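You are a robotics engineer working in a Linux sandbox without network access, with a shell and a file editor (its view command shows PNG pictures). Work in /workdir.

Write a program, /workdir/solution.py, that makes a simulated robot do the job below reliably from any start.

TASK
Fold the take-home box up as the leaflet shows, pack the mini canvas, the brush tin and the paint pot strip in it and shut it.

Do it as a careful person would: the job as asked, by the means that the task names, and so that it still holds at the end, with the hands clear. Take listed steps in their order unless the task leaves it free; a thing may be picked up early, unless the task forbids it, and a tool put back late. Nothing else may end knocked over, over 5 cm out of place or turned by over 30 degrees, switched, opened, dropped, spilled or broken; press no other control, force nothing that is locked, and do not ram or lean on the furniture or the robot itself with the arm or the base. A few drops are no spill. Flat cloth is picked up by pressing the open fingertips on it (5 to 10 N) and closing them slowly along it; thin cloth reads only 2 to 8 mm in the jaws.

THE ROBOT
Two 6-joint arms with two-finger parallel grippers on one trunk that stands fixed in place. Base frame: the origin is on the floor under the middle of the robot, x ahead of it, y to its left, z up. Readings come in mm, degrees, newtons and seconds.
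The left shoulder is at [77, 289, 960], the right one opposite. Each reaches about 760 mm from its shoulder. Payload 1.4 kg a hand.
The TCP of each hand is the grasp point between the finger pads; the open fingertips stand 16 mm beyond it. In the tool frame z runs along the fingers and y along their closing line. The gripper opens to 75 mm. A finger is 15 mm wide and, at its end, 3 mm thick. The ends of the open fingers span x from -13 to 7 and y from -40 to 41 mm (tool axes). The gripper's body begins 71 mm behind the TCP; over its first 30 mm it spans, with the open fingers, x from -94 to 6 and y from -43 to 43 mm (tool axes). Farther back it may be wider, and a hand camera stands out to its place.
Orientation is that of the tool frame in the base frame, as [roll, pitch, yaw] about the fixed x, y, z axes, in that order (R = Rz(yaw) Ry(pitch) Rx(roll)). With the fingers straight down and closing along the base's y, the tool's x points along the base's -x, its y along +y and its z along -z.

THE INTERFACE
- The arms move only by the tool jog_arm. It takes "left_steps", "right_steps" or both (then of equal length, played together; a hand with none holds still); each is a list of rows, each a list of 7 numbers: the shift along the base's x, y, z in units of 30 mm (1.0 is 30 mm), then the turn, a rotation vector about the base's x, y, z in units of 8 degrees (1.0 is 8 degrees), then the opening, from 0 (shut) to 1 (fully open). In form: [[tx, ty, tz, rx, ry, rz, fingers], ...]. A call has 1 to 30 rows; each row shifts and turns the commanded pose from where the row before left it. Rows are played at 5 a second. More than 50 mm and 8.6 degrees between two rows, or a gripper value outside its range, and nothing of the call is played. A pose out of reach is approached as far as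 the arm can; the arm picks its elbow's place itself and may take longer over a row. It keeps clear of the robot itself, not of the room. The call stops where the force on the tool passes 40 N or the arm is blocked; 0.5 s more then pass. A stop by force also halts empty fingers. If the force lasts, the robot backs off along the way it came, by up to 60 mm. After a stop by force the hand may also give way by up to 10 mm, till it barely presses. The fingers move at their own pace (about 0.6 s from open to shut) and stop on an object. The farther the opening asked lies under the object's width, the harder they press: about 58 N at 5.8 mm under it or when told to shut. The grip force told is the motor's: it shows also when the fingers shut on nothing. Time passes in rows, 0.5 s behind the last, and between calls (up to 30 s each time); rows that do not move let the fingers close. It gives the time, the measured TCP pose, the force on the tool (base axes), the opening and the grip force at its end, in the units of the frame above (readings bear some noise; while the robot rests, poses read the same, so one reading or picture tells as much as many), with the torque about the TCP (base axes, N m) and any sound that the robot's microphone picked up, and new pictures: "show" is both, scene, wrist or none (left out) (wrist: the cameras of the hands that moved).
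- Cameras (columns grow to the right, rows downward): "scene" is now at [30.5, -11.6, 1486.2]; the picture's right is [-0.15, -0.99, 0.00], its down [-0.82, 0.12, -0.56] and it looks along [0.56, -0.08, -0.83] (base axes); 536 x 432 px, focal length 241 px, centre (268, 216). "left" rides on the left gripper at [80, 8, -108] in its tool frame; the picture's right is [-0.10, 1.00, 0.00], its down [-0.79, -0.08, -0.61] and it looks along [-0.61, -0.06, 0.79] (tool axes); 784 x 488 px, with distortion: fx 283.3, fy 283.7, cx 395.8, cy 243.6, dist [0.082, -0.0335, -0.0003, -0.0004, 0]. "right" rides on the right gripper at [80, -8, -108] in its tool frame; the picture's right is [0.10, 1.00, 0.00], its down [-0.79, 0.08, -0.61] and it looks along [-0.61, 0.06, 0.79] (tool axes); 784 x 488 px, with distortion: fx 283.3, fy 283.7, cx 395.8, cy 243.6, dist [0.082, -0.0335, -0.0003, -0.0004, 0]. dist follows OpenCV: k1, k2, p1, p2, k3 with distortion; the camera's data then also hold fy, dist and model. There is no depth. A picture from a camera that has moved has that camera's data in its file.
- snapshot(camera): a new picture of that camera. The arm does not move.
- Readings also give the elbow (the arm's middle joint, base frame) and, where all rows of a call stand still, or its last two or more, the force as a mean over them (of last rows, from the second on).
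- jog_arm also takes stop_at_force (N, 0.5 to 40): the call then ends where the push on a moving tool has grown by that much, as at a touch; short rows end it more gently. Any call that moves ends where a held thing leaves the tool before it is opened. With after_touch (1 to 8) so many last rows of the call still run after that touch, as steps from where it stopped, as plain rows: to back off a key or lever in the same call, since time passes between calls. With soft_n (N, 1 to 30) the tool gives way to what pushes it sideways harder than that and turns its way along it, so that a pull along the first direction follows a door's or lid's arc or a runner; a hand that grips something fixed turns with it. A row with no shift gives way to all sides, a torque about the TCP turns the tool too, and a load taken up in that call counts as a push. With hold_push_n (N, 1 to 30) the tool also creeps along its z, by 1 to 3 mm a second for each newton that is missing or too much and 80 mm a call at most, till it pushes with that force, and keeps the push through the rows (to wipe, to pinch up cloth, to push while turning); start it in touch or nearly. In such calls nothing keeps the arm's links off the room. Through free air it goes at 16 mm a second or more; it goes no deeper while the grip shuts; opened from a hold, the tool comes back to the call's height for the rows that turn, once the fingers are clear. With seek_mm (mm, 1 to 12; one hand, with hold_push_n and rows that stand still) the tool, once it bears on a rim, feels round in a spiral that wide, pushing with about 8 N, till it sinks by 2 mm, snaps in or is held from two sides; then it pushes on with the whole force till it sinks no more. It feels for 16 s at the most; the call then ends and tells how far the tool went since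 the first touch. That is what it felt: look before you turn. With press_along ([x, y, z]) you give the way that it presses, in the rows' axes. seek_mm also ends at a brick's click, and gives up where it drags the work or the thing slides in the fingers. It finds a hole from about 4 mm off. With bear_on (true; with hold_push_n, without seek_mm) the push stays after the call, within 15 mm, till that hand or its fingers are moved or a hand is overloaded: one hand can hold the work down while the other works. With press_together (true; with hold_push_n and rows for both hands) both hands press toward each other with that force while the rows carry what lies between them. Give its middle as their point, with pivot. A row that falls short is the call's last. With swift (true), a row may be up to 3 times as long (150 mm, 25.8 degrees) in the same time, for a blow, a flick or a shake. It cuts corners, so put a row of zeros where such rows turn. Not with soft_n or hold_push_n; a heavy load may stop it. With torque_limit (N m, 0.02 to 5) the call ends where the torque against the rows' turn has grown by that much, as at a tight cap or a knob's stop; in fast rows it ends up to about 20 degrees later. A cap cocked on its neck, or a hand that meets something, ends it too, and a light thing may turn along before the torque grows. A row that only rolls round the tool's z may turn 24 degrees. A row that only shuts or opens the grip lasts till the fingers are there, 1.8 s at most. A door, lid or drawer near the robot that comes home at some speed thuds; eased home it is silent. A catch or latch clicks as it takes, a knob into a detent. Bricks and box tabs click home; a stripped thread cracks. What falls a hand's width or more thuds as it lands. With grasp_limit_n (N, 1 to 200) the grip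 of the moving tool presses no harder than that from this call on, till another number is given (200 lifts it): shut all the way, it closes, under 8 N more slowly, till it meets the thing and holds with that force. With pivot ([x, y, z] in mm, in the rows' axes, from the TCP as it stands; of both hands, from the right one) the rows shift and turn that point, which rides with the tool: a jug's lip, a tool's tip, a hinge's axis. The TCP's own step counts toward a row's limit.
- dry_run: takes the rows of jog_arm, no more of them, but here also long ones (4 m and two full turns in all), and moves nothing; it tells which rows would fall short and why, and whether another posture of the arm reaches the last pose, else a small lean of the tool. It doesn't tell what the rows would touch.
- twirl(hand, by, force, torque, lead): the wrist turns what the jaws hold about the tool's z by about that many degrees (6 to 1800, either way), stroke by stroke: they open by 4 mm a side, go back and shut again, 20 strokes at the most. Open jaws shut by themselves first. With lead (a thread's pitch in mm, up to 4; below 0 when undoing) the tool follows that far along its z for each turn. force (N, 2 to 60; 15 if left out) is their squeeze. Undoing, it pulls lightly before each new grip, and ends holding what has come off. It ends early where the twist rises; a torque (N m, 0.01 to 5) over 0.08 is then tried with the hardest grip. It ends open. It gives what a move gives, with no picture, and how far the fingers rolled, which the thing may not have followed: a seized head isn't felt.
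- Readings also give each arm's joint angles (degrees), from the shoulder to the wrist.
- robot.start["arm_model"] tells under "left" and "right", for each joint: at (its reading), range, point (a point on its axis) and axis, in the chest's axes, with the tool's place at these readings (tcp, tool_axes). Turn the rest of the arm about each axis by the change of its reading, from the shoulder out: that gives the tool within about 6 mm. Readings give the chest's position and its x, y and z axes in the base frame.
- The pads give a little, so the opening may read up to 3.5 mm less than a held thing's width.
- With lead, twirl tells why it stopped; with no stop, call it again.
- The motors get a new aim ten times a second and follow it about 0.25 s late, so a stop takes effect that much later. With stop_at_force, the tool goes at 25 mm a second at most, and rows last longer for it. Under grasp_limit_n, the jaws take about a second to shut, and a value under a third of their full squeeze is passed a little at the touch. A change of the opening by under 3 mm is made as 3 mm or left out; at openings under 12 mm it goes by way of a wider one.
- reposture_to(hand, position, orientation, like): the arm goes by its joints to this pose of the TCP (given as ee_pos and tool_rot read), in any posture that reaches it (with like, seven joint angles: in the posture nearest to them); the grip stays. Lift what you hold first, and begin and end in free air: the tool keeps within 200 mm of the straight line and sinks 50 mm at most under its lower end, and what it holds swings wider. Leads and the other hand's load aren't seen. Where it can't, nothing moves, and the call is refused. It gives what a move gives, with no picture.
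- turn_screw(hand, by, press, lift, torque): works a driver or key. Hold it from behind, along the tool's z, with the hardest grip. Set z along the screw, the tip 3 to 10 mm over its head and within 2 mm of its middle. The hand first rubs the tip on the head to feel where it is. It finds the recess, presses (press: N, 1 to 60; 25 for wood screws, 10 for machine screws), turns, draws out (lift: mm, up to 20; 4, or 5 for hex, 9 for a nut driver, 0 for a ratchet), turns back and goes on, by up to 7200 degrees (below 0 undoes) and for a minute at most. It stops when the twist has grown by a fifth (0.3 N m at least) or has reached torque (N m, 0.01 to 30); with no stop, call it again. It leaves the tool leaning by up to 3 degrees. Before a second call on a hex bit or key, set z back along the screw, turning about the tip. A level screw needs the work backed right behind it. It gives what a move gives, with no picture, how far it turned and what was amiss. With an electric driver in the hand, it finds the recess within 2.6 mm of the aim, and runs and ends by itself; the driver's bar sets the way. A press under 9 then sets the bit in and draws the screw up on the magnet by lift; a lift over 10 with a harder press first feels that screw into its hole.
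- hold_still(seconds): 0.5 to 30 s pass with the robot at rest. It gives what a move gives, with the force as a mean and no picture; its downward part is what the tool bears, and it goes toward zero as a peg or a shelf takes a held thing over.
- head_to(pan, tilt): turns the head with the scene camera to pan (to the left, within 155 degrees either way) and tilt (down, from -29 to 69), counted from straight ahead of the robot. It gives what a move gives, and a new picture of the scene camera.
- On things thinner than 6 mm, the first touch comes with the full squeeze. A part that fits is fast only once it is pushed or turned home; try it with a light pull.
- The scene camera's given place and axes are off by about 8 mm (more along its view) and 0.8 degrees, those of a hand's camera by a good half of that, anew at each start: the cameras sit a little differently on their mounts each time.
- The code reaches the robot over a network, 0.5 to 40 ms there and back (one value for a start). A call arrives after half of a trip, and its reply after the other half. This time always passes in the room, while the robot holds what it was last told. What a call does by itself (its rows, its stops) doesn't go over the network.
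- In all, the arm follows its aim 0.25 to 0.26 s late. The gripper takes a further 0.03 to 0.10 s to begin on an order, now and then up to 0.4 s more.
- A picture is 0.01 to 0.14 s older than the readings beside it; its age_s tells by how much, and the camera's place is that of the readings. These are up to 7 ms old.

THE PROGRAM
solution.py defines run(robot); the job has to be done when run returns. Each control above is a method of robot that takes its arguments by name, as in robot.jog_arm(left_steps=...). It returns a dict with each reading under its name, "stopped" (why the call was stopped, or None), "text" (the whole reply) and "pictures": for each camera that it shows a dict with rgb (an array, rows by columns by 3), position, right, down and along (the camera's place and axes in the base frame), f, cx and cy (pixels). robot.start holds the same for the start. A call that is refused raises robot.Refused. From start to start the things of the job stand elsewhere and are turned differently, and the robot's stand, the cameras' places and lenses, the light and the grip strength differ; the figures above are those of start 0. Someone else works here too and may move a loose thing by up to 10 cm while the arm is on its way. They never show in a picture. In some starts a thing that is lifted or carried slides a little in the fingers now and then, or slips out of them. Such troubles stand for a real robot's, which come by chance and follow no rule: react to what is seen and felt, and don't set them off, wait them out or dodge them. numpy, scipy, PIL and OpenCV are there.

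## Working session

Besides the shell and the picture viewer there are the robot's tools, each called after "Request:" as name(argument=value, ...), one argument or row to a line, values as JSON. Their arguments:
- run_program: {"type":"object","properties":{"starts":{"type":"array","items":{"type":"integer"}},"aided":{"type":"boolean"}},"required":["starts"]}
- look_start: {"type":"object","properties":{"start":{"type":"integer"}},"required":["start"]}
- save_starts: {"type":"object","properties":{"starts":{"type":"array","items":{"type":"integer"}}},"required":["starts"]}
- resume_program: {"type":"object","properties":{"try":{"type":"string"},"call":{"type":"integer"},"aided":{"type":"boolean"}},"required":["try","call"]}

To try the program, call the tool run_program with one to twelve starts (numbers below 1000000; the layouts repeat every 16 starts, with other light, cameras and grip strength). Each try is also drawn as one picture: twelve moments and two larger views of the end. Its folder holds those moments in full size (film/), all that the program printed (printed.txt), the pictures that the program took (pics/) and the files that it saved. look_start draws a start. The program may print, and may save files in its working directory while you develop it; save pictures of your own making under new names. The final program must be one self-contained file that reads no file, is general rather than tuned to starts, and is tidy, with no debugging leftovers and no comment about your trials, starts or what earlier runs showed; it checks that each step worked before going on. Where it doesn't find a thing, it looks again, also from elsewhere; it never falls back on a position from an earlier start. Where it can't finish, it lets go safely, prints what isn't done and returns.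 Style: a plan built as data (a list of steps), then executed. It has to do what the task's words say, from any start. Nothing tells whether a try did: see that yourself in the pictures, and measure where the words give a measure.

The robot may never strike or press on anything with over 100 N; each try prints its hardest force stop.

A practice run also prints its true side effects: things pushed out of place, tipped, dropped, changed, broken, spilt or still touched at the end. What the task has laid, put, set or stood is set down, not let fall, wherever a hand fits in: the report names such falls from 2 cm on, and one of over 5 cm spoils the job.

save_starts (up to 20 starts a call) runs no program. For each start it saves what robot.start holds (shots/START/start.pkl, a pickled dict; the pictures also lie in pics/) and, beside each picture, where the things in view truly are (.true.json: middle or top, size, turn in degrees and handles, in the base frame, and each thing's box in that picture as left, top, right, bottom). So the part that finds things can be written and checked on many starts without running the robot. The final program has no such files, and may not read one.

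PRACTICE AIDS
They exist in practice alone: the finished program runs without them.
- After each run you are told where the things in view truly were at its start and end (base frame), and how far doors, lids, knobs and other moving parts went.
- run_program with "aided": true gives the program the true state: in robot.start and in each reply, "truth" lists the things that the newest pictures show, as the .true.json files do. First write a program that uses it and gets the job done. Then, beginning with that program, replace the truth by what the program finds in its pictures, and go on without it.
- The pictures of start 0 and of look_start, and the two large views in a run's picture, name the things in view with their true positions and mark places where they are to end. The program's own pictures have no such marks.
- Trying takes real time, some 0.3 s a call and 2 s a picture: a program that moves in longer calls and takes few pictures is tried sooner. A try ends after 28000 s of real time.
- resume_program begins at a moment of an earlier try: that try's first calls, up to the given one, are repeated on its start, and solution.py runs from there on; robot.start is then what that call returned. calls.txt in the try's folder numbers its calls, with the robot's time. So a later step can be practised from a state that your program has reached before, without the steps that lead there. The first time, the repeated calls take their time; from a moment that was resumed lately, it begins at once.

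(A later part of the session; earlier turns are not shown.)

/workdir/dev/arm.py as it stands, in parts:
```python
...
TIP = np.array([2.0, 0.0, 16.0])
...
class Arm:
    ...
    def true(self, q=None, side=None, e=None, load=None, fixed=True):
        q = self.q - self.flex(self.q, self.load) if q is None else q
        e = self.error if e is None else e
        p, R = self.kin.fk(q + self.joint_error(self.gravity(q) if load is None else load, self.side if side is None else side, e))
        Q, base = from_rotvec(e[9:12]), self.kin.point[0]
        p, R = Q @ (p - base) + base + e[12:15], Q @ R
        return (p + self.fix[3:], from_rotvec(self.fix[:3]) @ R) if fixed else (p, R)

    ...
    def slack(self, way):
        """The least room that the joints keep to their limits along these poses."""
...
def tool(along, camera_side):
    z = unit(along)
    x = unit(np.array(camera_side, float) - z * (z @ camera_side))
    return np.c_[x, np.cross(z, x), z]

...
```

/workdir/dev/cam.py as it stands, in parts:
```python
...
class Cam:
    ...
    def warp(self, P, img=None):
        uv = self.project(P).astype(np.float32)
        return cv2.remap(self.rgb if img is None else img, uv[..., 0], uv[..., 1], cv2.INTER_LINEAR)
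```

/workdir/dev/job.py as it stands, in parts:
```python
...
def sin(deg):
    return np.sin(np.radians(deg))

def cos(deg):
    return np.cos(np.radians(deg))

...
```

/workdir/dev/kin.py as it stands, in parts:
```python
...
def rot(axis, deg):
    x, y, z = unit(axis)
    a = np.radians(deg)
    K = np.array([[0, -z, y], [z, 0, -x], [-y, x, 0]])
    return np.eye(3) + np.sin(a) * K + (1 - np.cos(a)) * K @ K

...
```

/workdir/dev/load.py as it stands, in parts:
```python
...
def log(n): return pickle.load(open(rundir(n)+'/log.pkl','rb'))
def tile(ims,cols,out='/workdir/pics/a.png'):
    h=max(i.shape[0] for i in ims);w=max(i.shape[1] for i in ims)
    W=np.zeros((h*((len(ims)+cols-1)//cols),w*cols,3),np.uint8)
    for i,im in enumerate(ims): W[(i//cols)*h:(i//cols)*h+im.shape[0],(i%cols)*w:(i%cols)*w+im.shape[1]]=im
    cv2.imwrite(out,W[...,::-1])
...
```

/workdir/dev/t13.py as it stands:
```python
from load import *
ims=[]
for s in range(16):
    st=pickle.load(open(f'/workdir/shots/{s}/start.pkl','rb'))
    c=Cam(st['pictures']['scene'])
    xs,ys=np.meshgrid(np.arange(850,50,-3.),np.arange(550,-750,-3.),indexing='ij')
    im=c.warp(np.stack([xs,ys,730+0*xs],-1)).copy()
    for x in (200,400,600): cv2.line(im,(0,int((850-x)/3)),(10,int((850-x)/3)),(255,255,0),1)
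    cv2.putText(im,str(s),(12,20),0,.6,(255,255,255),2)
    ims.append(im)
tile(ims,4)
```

View /workdir/start0/pics/000_scene.png

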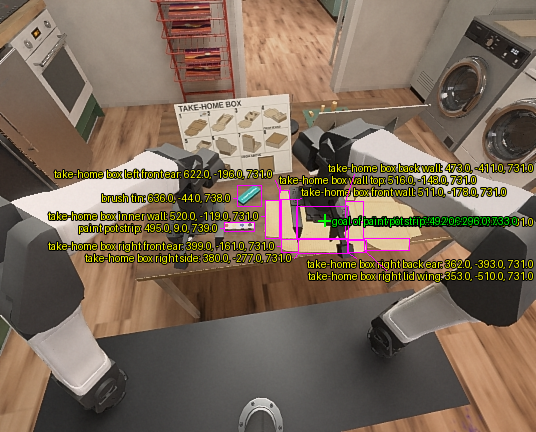

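```bash
cd /workdir/runs; for r in 065 075 060; do tail -1 ${r}_start3/calls.txt | cut -c1-200; ls ${r}_start3/pics | wc -l; done; ls 075_start3 022_start0; cd /workdir/dev; python3 - <<'E'
from load import *
import collections
for r in range(25,76):
    try: L=log(r)
    except Exception as e: continue
    c=collections.Counter(k for d in L for k in (d.get('pictures') or {}))
    print(r,L[0]['n'],L[-1]['n'],dict(c),end=' | ')
E
python3 t13.py
```

```text
252 528.2 s snapshot
86
685 1349.4 s snapshot
42
356 662.6 s jog_arm
26
022_start0:
calls.txt
film
film.png
pics
printed.txt
solution.py

075_start3:
calls.txt
ck_l.pkl
ck_m.pkl
ck_s.pkl
film
film.png
log.pkl
pics
printed.txt
solution.py
25 25 39 {'scene': 1} | 26 32 93 {'scene': 1} | 27 32 88 {'scene': 1} | 28 88 166 {'scene': 6, 'left': 4} | 29 158 230 {'scene': 3, 'left': 2} | 30 88 233 {'scene': 3, 'left': 2} | 31 104 233 {'scene': 3, 'left': 2} | 32 199 233 {'scene': 3, 'left': 2} | 33 199 236 {'scene': 2, 'left': 4} | 34 199 236 {'scene': 2, 'left': 4} | 35 199 326 {'scene': 2, 'left': 4} | 36 199 317 {'scene': 2, 'left': 4} | 37 88 135 {'scene': 1} | 38 136 421 {'scene': 1} | 39 136 375 {'scene': 1} | 40 112 205 {'scene': 1} | 41 174 225 {'scene': 1, 'left': 1} | 42 174 261 {'scene': 1, 'left': 4} | 43 208 296 {'scene': 1, 'left': 4} | 44 220 292 {'scene': 1, 'left': 4} | 45 293 318 {'scene': 1, 'left': 6} | 46 293 319 {'scene': 1, 'left': 13} | 47 308 331 {'scene': 1, 'left': 10} | 48 174 237 {'scene': 1} | 49 174 209 {'scene': 1} | 50 187 264 {'scene': 1, 'left': 5} | 51 187 272 {'scene': 1, 'left': 14} | 52 273 288 {'scene': 1, 'left': 8} | 53 287 311 {'scene': 1, 'right': 2, 'left': 11} | 54 293 325 {'scene': 1, 'left': 1, 'right': 9} | 55 293 326 {'scene': 1, 'left': 1, 'right': 9} | 56 228 321 {'scene': 1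, 'left': 21, 'right': 6} | 57 242 332 {'scene': 1, 'left': 20, 'right': 6} | 58 273 341 {'scene': 1, 'left': 23, 'right': 6} | 59 228 342 {'scene': 1, 'left': 20, 'right': 6} | 60 327 356 {'scene': 1, 'right': 12} | 61 357 441 {'scene': 1} | 62 379 584 {'scene': 1, 'right': 80} | 63 379 457 {'scene': 1, 'right': 21} | 64 32 219 {'scene': 16, 'right': 45} | 65 32 252 {'scene': 1, 'right': 42} | 66 379 432 {'scene': 13} | 67 379 532 {'scene': 1, 'right': 24} | 68 533 609 {'scene': 15, 'right': 2} | 69 567 617 {'scene': 16} | 70 567 617 {'scene': 16} | 71 567 618 {'scene': 16} | 72 585 626 {'scene': 15} | 73 556 569 {'scene': 4} | 74 570 686 {'scene': 22, 'right': 12} | 75 631 685 {'scene': 21} | 
```

View /workdir/pics/a.png

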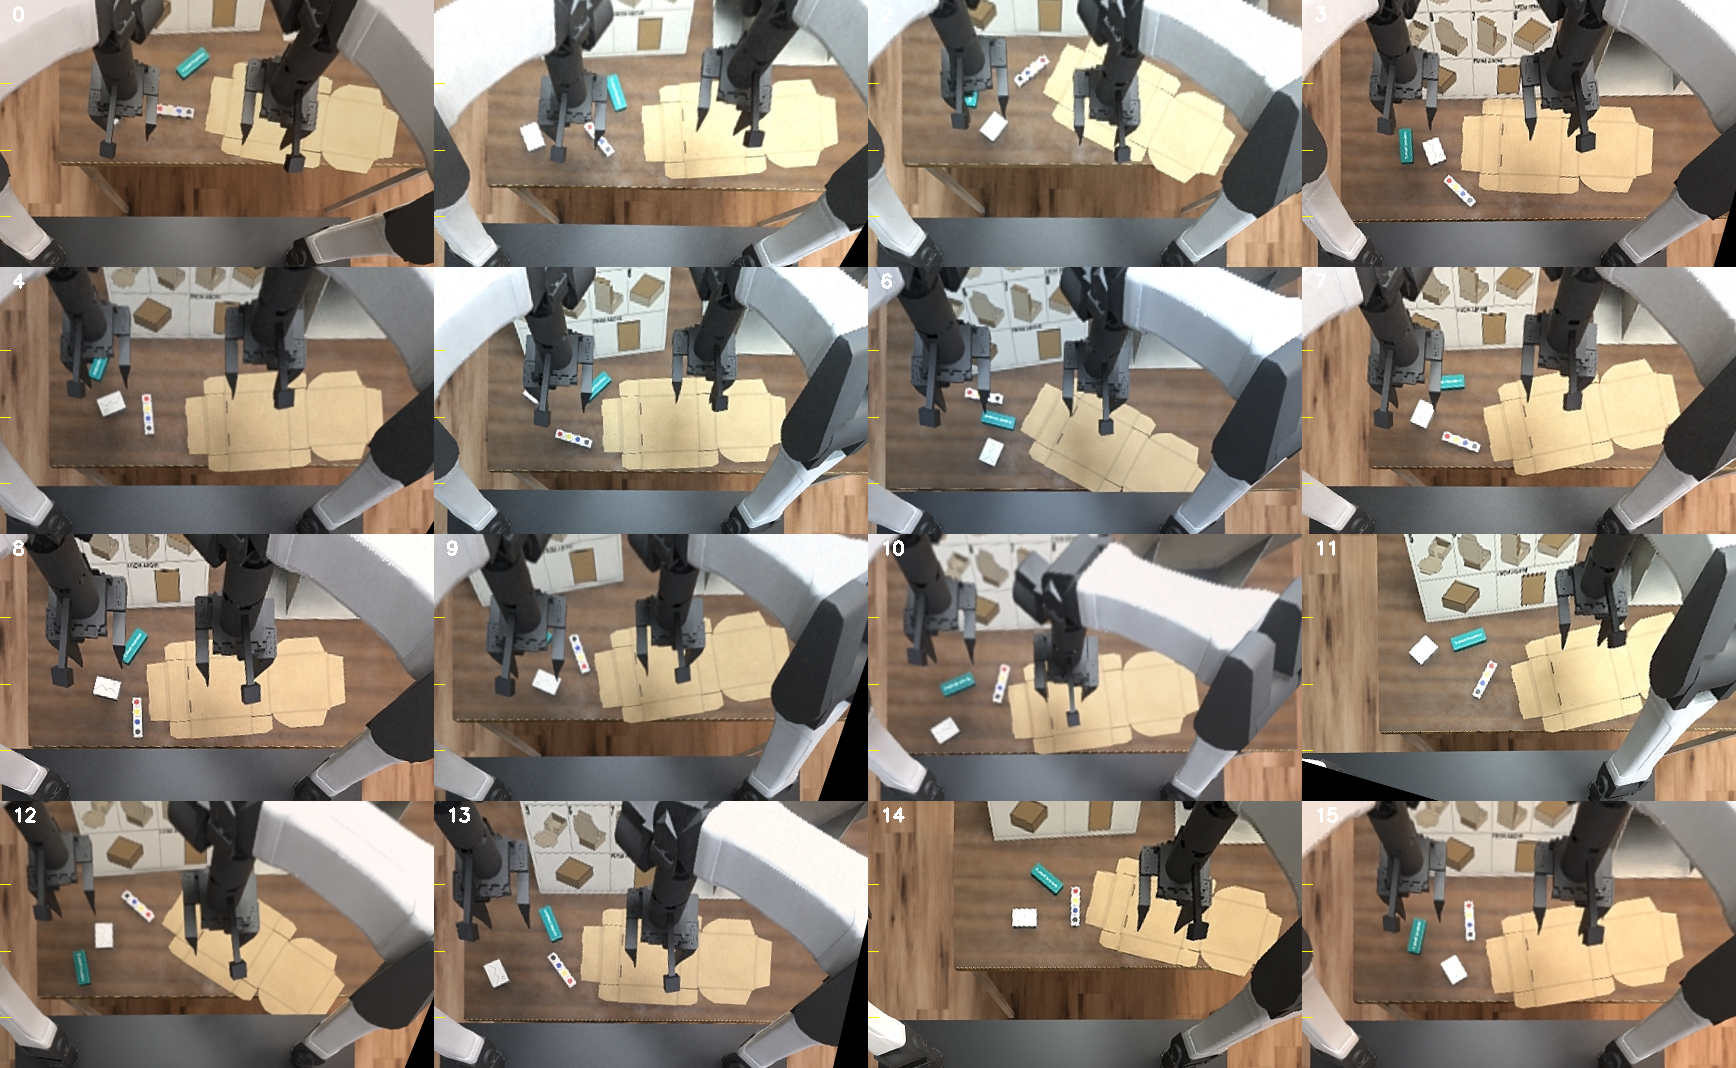

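```bash
cd /workdir/dev; python3 - <<'E'
from load import *
ims=[]
def pic(run,cam,i):
    P=[d['pictures'][cam]['rgb'] for d in log(run) if cam in (d.get('pictures') or {})]
    return np.asarray(P[i])
def crop(im): return cv2.resize(im[150:272,230:426],None,fx=4,fy=4,interpolation=cv2.INTER_CUBIC)
ims=[crop(pic(40,'scene',0)),crop(pic(41,'scene',0)),crop(pic(68,'scene',0)),crop(pic(75,'scene',-1)),pic(60,'right',0),pic(51,'left',0)]
tile(ims,2)
E
```

```text
(no output)
```

View /workdir/pics/a.png

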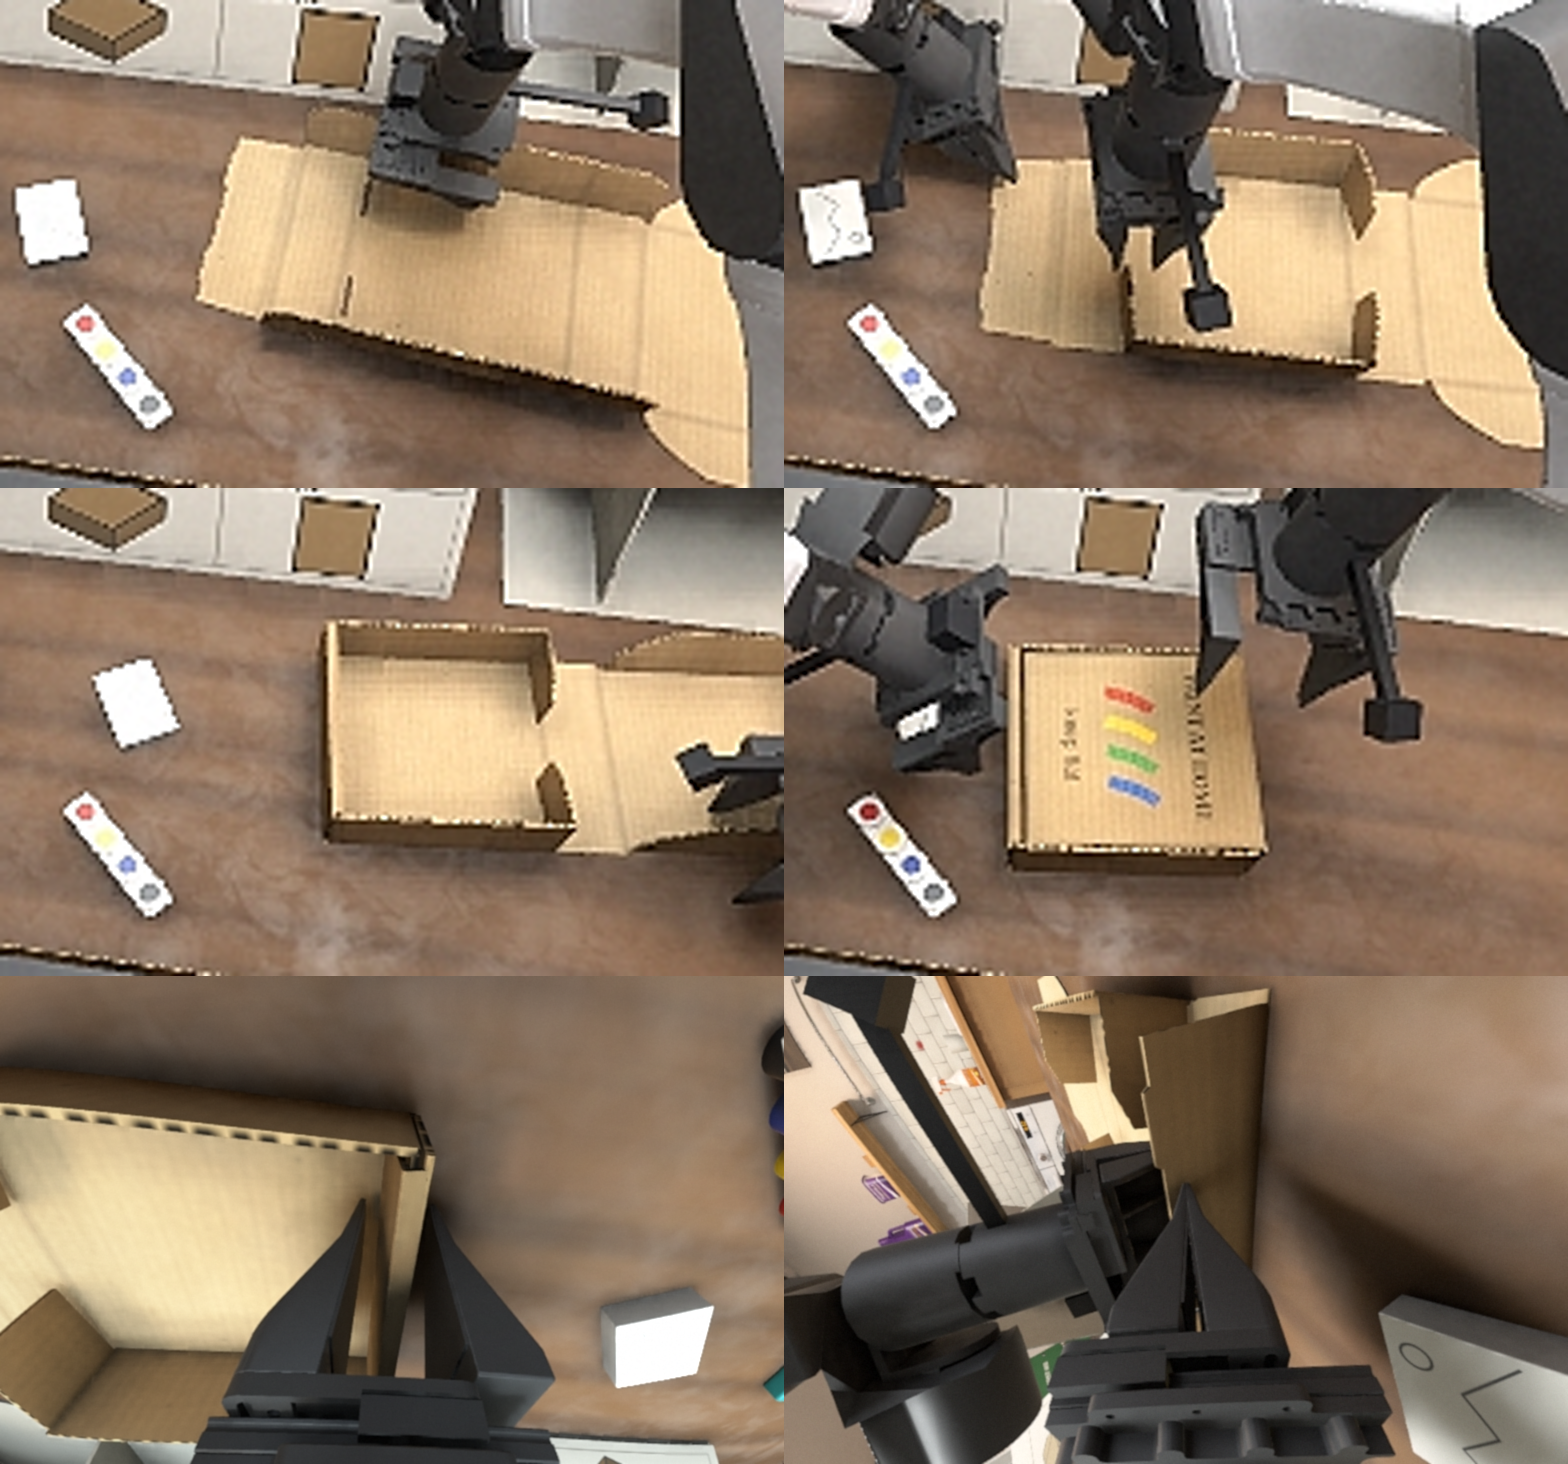

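```bash
cd /workdir/dev; cat > t14.py <<'E'
from load import *
import json
def L(c): c=np.log(np.asarray(c,float)+4); return np.array([c[1],c[0]-c[1],c[1]-c[2]])
for s in range(16):
    st=pickle.load(open(f'/workdir/shots/{s}/start.pkl','rb'))
    T={t['name']:t for t in json.load(open(f'/workdir/shots/{s}/pics/000_scene.true.json'))['things']}
    b=T['take-home box']; R=rot(Z,b['yaw']); t=np.array([*b['centre'][:2],730])
    o=f'{s:2d} '
    for cam in ('scene','right'):
        c=Cam(st['pictures'][cam])
        g=np.stack(np.meshgrid(np.arange(-70,70,5.),np.arange(-180,300,5.),[2.8]),-1).reshape(-1,1,3)
        px=c.warp(g@R.T+t).reshape(-1,3); px=px[(px[:,0]>1.25*px[:,2])&(px[:,1]>.8*px[:,0])]
        g=np.stack(np.meshgrid(np.arange(-70,100,5.),np.arange(-400,-230,5.),[0]),-1).reshape(-1,1,3)
        tb=c.warp(g@R.T+t).reshape(-1,3); tb=tb[(tb[:,0]>1.25*tb[:,2])]
        im=c.rgb.reshape(-1,3).astype(float); gr=im[(np.ptp(im,axis=1)<0.17*im.max(1))&(im[:,1]>40)&(im[:,1]<110)]
        o+=f"{cam} card {np.median(px,0).astype(int)} {L(np.median(px,0))[1:]} table {L(np.median(tb,0))} grey {L(np.median(gr,0))[1:]} | "
    print(o)
for s in range(16):
    st=pickle.load(open(f'/workdir/shots/{s}/start.pkl','rb'))
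    T={}
    for cam in ('scene','left','right'): T.update({t['name']:t for t in json.load(open(f'/workdir/shots/{s}/pics/000_{cam}.true.json'))['things']})
    print(s,[(k[:12],*map(int,v['centre'][:2]),int(v['yaw'])) for k,v in T.items() if not k.startswith('take')], st['chest position'][2])
a=Arm(st,'left')
for r in (150,200,250,450,480,510,540,570,600,630,660,690):
    print(r,[t for t in range(-30,80,5) if a.slack([(np.array([60+r,300,z])-tool(lean_:=np.array([np.sin(np.radians(t)),0,-np.cos(np.radians(t))]),-X)@TIP,tool(lean_,-X)) for z in (735,810)])>2])
E
python3 t14.py 2>&1 | cut -c1-260
```

```text
 0 scene card [223 200 154] [0.11 0.26] table [4.8  0.22 0.22] grey [0.04 0.03] | right card [250 229 181] [0.09 0.23] table [4.26 0.18 0.2 ] grey [0.07 0.04] | 
 1 scene card [253 240 190] [0.05 0.23] table [4.98 0.13 0.15] grey [-0.03 -0.01] | right card [215 203 164] [0.06 0.21] table [4.78 0.18 0.19] grey [0. 0.] | 
 2 scene card [254 247 200] [0.03 0.21] table [4.97 0.12 0.15] grey [-0.06 -0.01] | right card [254 240 195] [0.06 0.2 ] table [4.06 0.11 0.17] grey [0.02 0.  ] | 
 3 scene card [244 209 159] [0.15 0.27] table [4.61 0.2  0.2 ] grey [0.03 0.  ] | right card [229 208 162] [0.09 0.24] table [4.55 0.18 0.18] grey [-0.02 -0.02] | 
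 4 scene card [217 189 148] [0.14 0.24] table [4.57 0.18 0.14] grey [-0.01 -0.04] | right card [227 202 161] [0.11 0.22] table [4.61 0.18 0.15] grey [ 0.   -0.02] | 
 5 scene card [228 214 172] [0.06 0.21] table [4.73 0.12 0.13] grey [-0.06 -0.04] | right card [231 206 164] [0.11 0.22] table [4.57 0.18 0.19] grey [-0.02 -0.04] | 
 6 scene card [212 196 162] [0.08 0.19] table [4.81 0.14 0.12] grey [-0.05 -0.04] | right card [193 175 141] [0.1  0.21] table [4.71 0.17 0.16] grey [-0.02  0.  ] | 
 7 scene card [252 229 178] [0.09 0.25] table [4.7  0.18 0.17] grey [0.01 0.  ] | right card [254 235 182] [0.08 0.25] table [4.81 0.24 0.22] grey [ 0.06 -0.02] | 
 8 scene card [232 198 154] [0.16 0.25] table [4.47 0.21 0.16] grey [ 0.01 -0.04] | right card [231 217 178] [0.06 0.19] table [4.52 0.15 0.13] grey [-0.03 -0.07] | 
 9 scene card [219 197 156] [0.1  0.23] table [4.61 0.15 0.12] grey [-0.03 -0.05] | right card [254 230 181] [0.1  0.23] table [4.72 0.17 0.15] grey [ 0.   -0.02] | 
10 scene card [240 216 174] [0.1  0.21] table [4.61 0.18 0.13] grey [ 0.   -0.05] | right card [253 226 184] [0.11 0.2 ] table [4.67 0.19 0.14] grey [ 0.02 -0.05] | 
11 scene card [248 226 173] [0.09 0.26] table [4.86 0.14 0.17] grey [-0.03 -0.01] | right card [211 192 152] [0.09 0.23] table [4.58 0.2  0.19] grey [-0.03  0.01] | 
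12 scene card [226 191 142] [0.17 0.29] table [4.64 0.22 0.21] grey [0.03 0.  ] | right card [245 215 161] [0.13 0.28] table [3.93 0.15 0.19] grey [0.02 0.03] | 
13 scene card [226 198 156] [0.13 0.23] table [4.6  0.18 0.15] grey [-0.01 -0.04] | right card [220 188 146] [0.15 0.25] table [4.49 0.25 0.18] grey [0.03 0.02] | 
14 scene card [237 203 149] [0.15 0.3 ] table [4.71 0.2  0.22] grey [-0.01  0.03] | right card [253 220 164] [0.14 0.29] table [4.63 0.22 0.25] grey [0.04 0.08] | 
15 scene card [252 211 157] [0.17 0.29] table [4.63 0.23 0.19] grey [0.02 0.01] | right card [236 201 150] [0.16 0.29] table [4.51 0.23 0.23] grey [0.03 0.05] | 
0 [('mini canvas', 486, 188, 136), ('brush tin', 636, -44, -51), ('paint pot st', 495, 9, -96)] 960.0
1 [('mini canvas', 437, 260, -158), ('brush tin', 569, 20, -160), ('paint pot st', 434, 66, -140)] 960.1
2 [('mini canvas', 454, 171, -39), ('brush tin', 565, 235, -8), ('paint pot st', 616, 61, 130)] 960.1
3 [('mini canvas', 399, 162, -160), ('brush tin', 417, 246, 3), ('paint pot st', 281, 88, -134), ('box leaflet', 657, 44, -90)] 959.9
4 [('mini canvas', 424, 209, 112), ('brush tin', 545, 243, 159), ('paint pot st', 394, 104, -175), ('box leaflet', 714, -16, -91)] 960.2
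5 [('mini canvas', 491, 243, 142), ('brush tin', 503, 65, -46), ('paint pot st', 343, 131, -107)] 960.0
6 [('mini canvas', 306, 176, 157), ('brush tin', 402, 156, 76), ('paint pot st', 472, 198, -101)] 960.1
7 [('mini canvas', 400, 185, -24), ('brush tin', 494, 116, -85), ('paint pot st', 319, 74, -110), ('box leaflet', 691, 83, -88)] 960.1
8 [('mini canvas', 362, 214, -104), ('brush tin', 481, 142, -35), ('paint pot st', 279, 128, -178)] 959.9
9 [('mini canvas', 403, 215, 66), ('brush tin', 552, 249, 57), ('paint pot st', 486, 120, 19)] 959.9
10 [('mini canvas', 264, 315, 123), ('brush tin', 402, 279, 113), ('paint pot st', 403, 147, 165)] 960.0
11 [('mini canvas', 482, 162, 135), ('brush tin', 512, 32, -72), ('paint pot st', 395, -15, 152), ('box leaflet', 689, -43, -83)] 959.9
12 [('mini canvas', 427, 238, -179), ('brush tin', 333, 307, -171), ('paint pot st', 515, 136, 48), ('box leaflet', 720, 69, -86)] 960.0
13 [('mini canvas', 333, 345, -155), ('brush tin', 481, 187, 23), ('paint pot st', 344, 153, 36)] 960.0
14 [('mini canvas', 490, 84, 90), ('brush tin', 606, 17, -131), ('paint pot st', 523, -66, 179)] 959.8
15 [('mini canvas', 338, 96, -150), ('brush tin', 438, 205, -12), ('paint pot st', 481, 50, -177), ('box leaflet', 716, -14, -90)] 960.1
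150 [-30, -25]
200 [-30, -25]
250 [-30, -25, -20, -15, -10, -5, 0]
450 [-5, 0, 5, 10, 15, 20, 25, 30, 35, 40, 45, 50, 55, 60, 65]
480 [5, 10, 15, 20, 25, 30, 35, 40, 45, 50, 55, 60, 65, 70]
510 [10, 15, 20, 25, 30, 35, 40, 45, 50, 55, 60, 65, 70, 75]
540 [15, 20, 25, 30, 35, 40, 45, 50, 55, 60, 65, 70, 75]
570 [20, 25, 30, 35, 40, 45, 50, 55, 60, 65, 70, 75]
600 [30, 35, 40, 45, 50, 55, 60, 65, 70, 75]
630 [35, 40, 45, 50, 55, 60, 65, 70, 75]
660 [40, 45, 50, 55, 60, 65, 70, 75]
690 [50, 55, 60, 65, 70, 75]
```

```bash
cd /workdir/dev; cat > t15.py <<'E'
from load import *
def pic(run,cam,i):
    P=[d['pictures'][cam]['rgb'] for d in log(run) if cam in (d.get('pictures') or {})]
    return np.asarray(P[i])
def crop(im): return cv2.resize(im[130:290,200:456],(784,488),interpolation=cv2.INTER_CUBIC)
def maps(rgb,s):
    c=np.log(cv2.GaussianBlur(rgb.astype(np.float32),(0,0),s)+8)
    u=0.45*(c[...,1]-c[...,2])-(c[...,0]-c[...,1]); sat=c[...,0]-c[...,2]
    g=lambda a,lo,hi: np.repeat(np.clip((a-lo)/(hi-lo)*255,0,255).astype(np.uint8)[...,None],3,2)
    return [rgb,g(u,-.25,.1),g(sat,0,1)]
S=lambda s,c: np.asarray(pickle.load(open(f'/workdir/shots/{s}/start.pkl','rb'))['pictures'][c]['rgb'])
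ims=[crop(m) for m in maps(pic(68,'scene',0),.7)]+maps(pic(60,'right',0),1)+[crop(m) for m in maps(S(2,'scene'),.7)]+maps(S(12,'right'),1)
tile([cv2.resize(i,None,fx=.7,fy=.7,interpolation=cv2.INTER_AREA) for i in ims],3)
E
python3 t15.py
```

```text
(no output)
```

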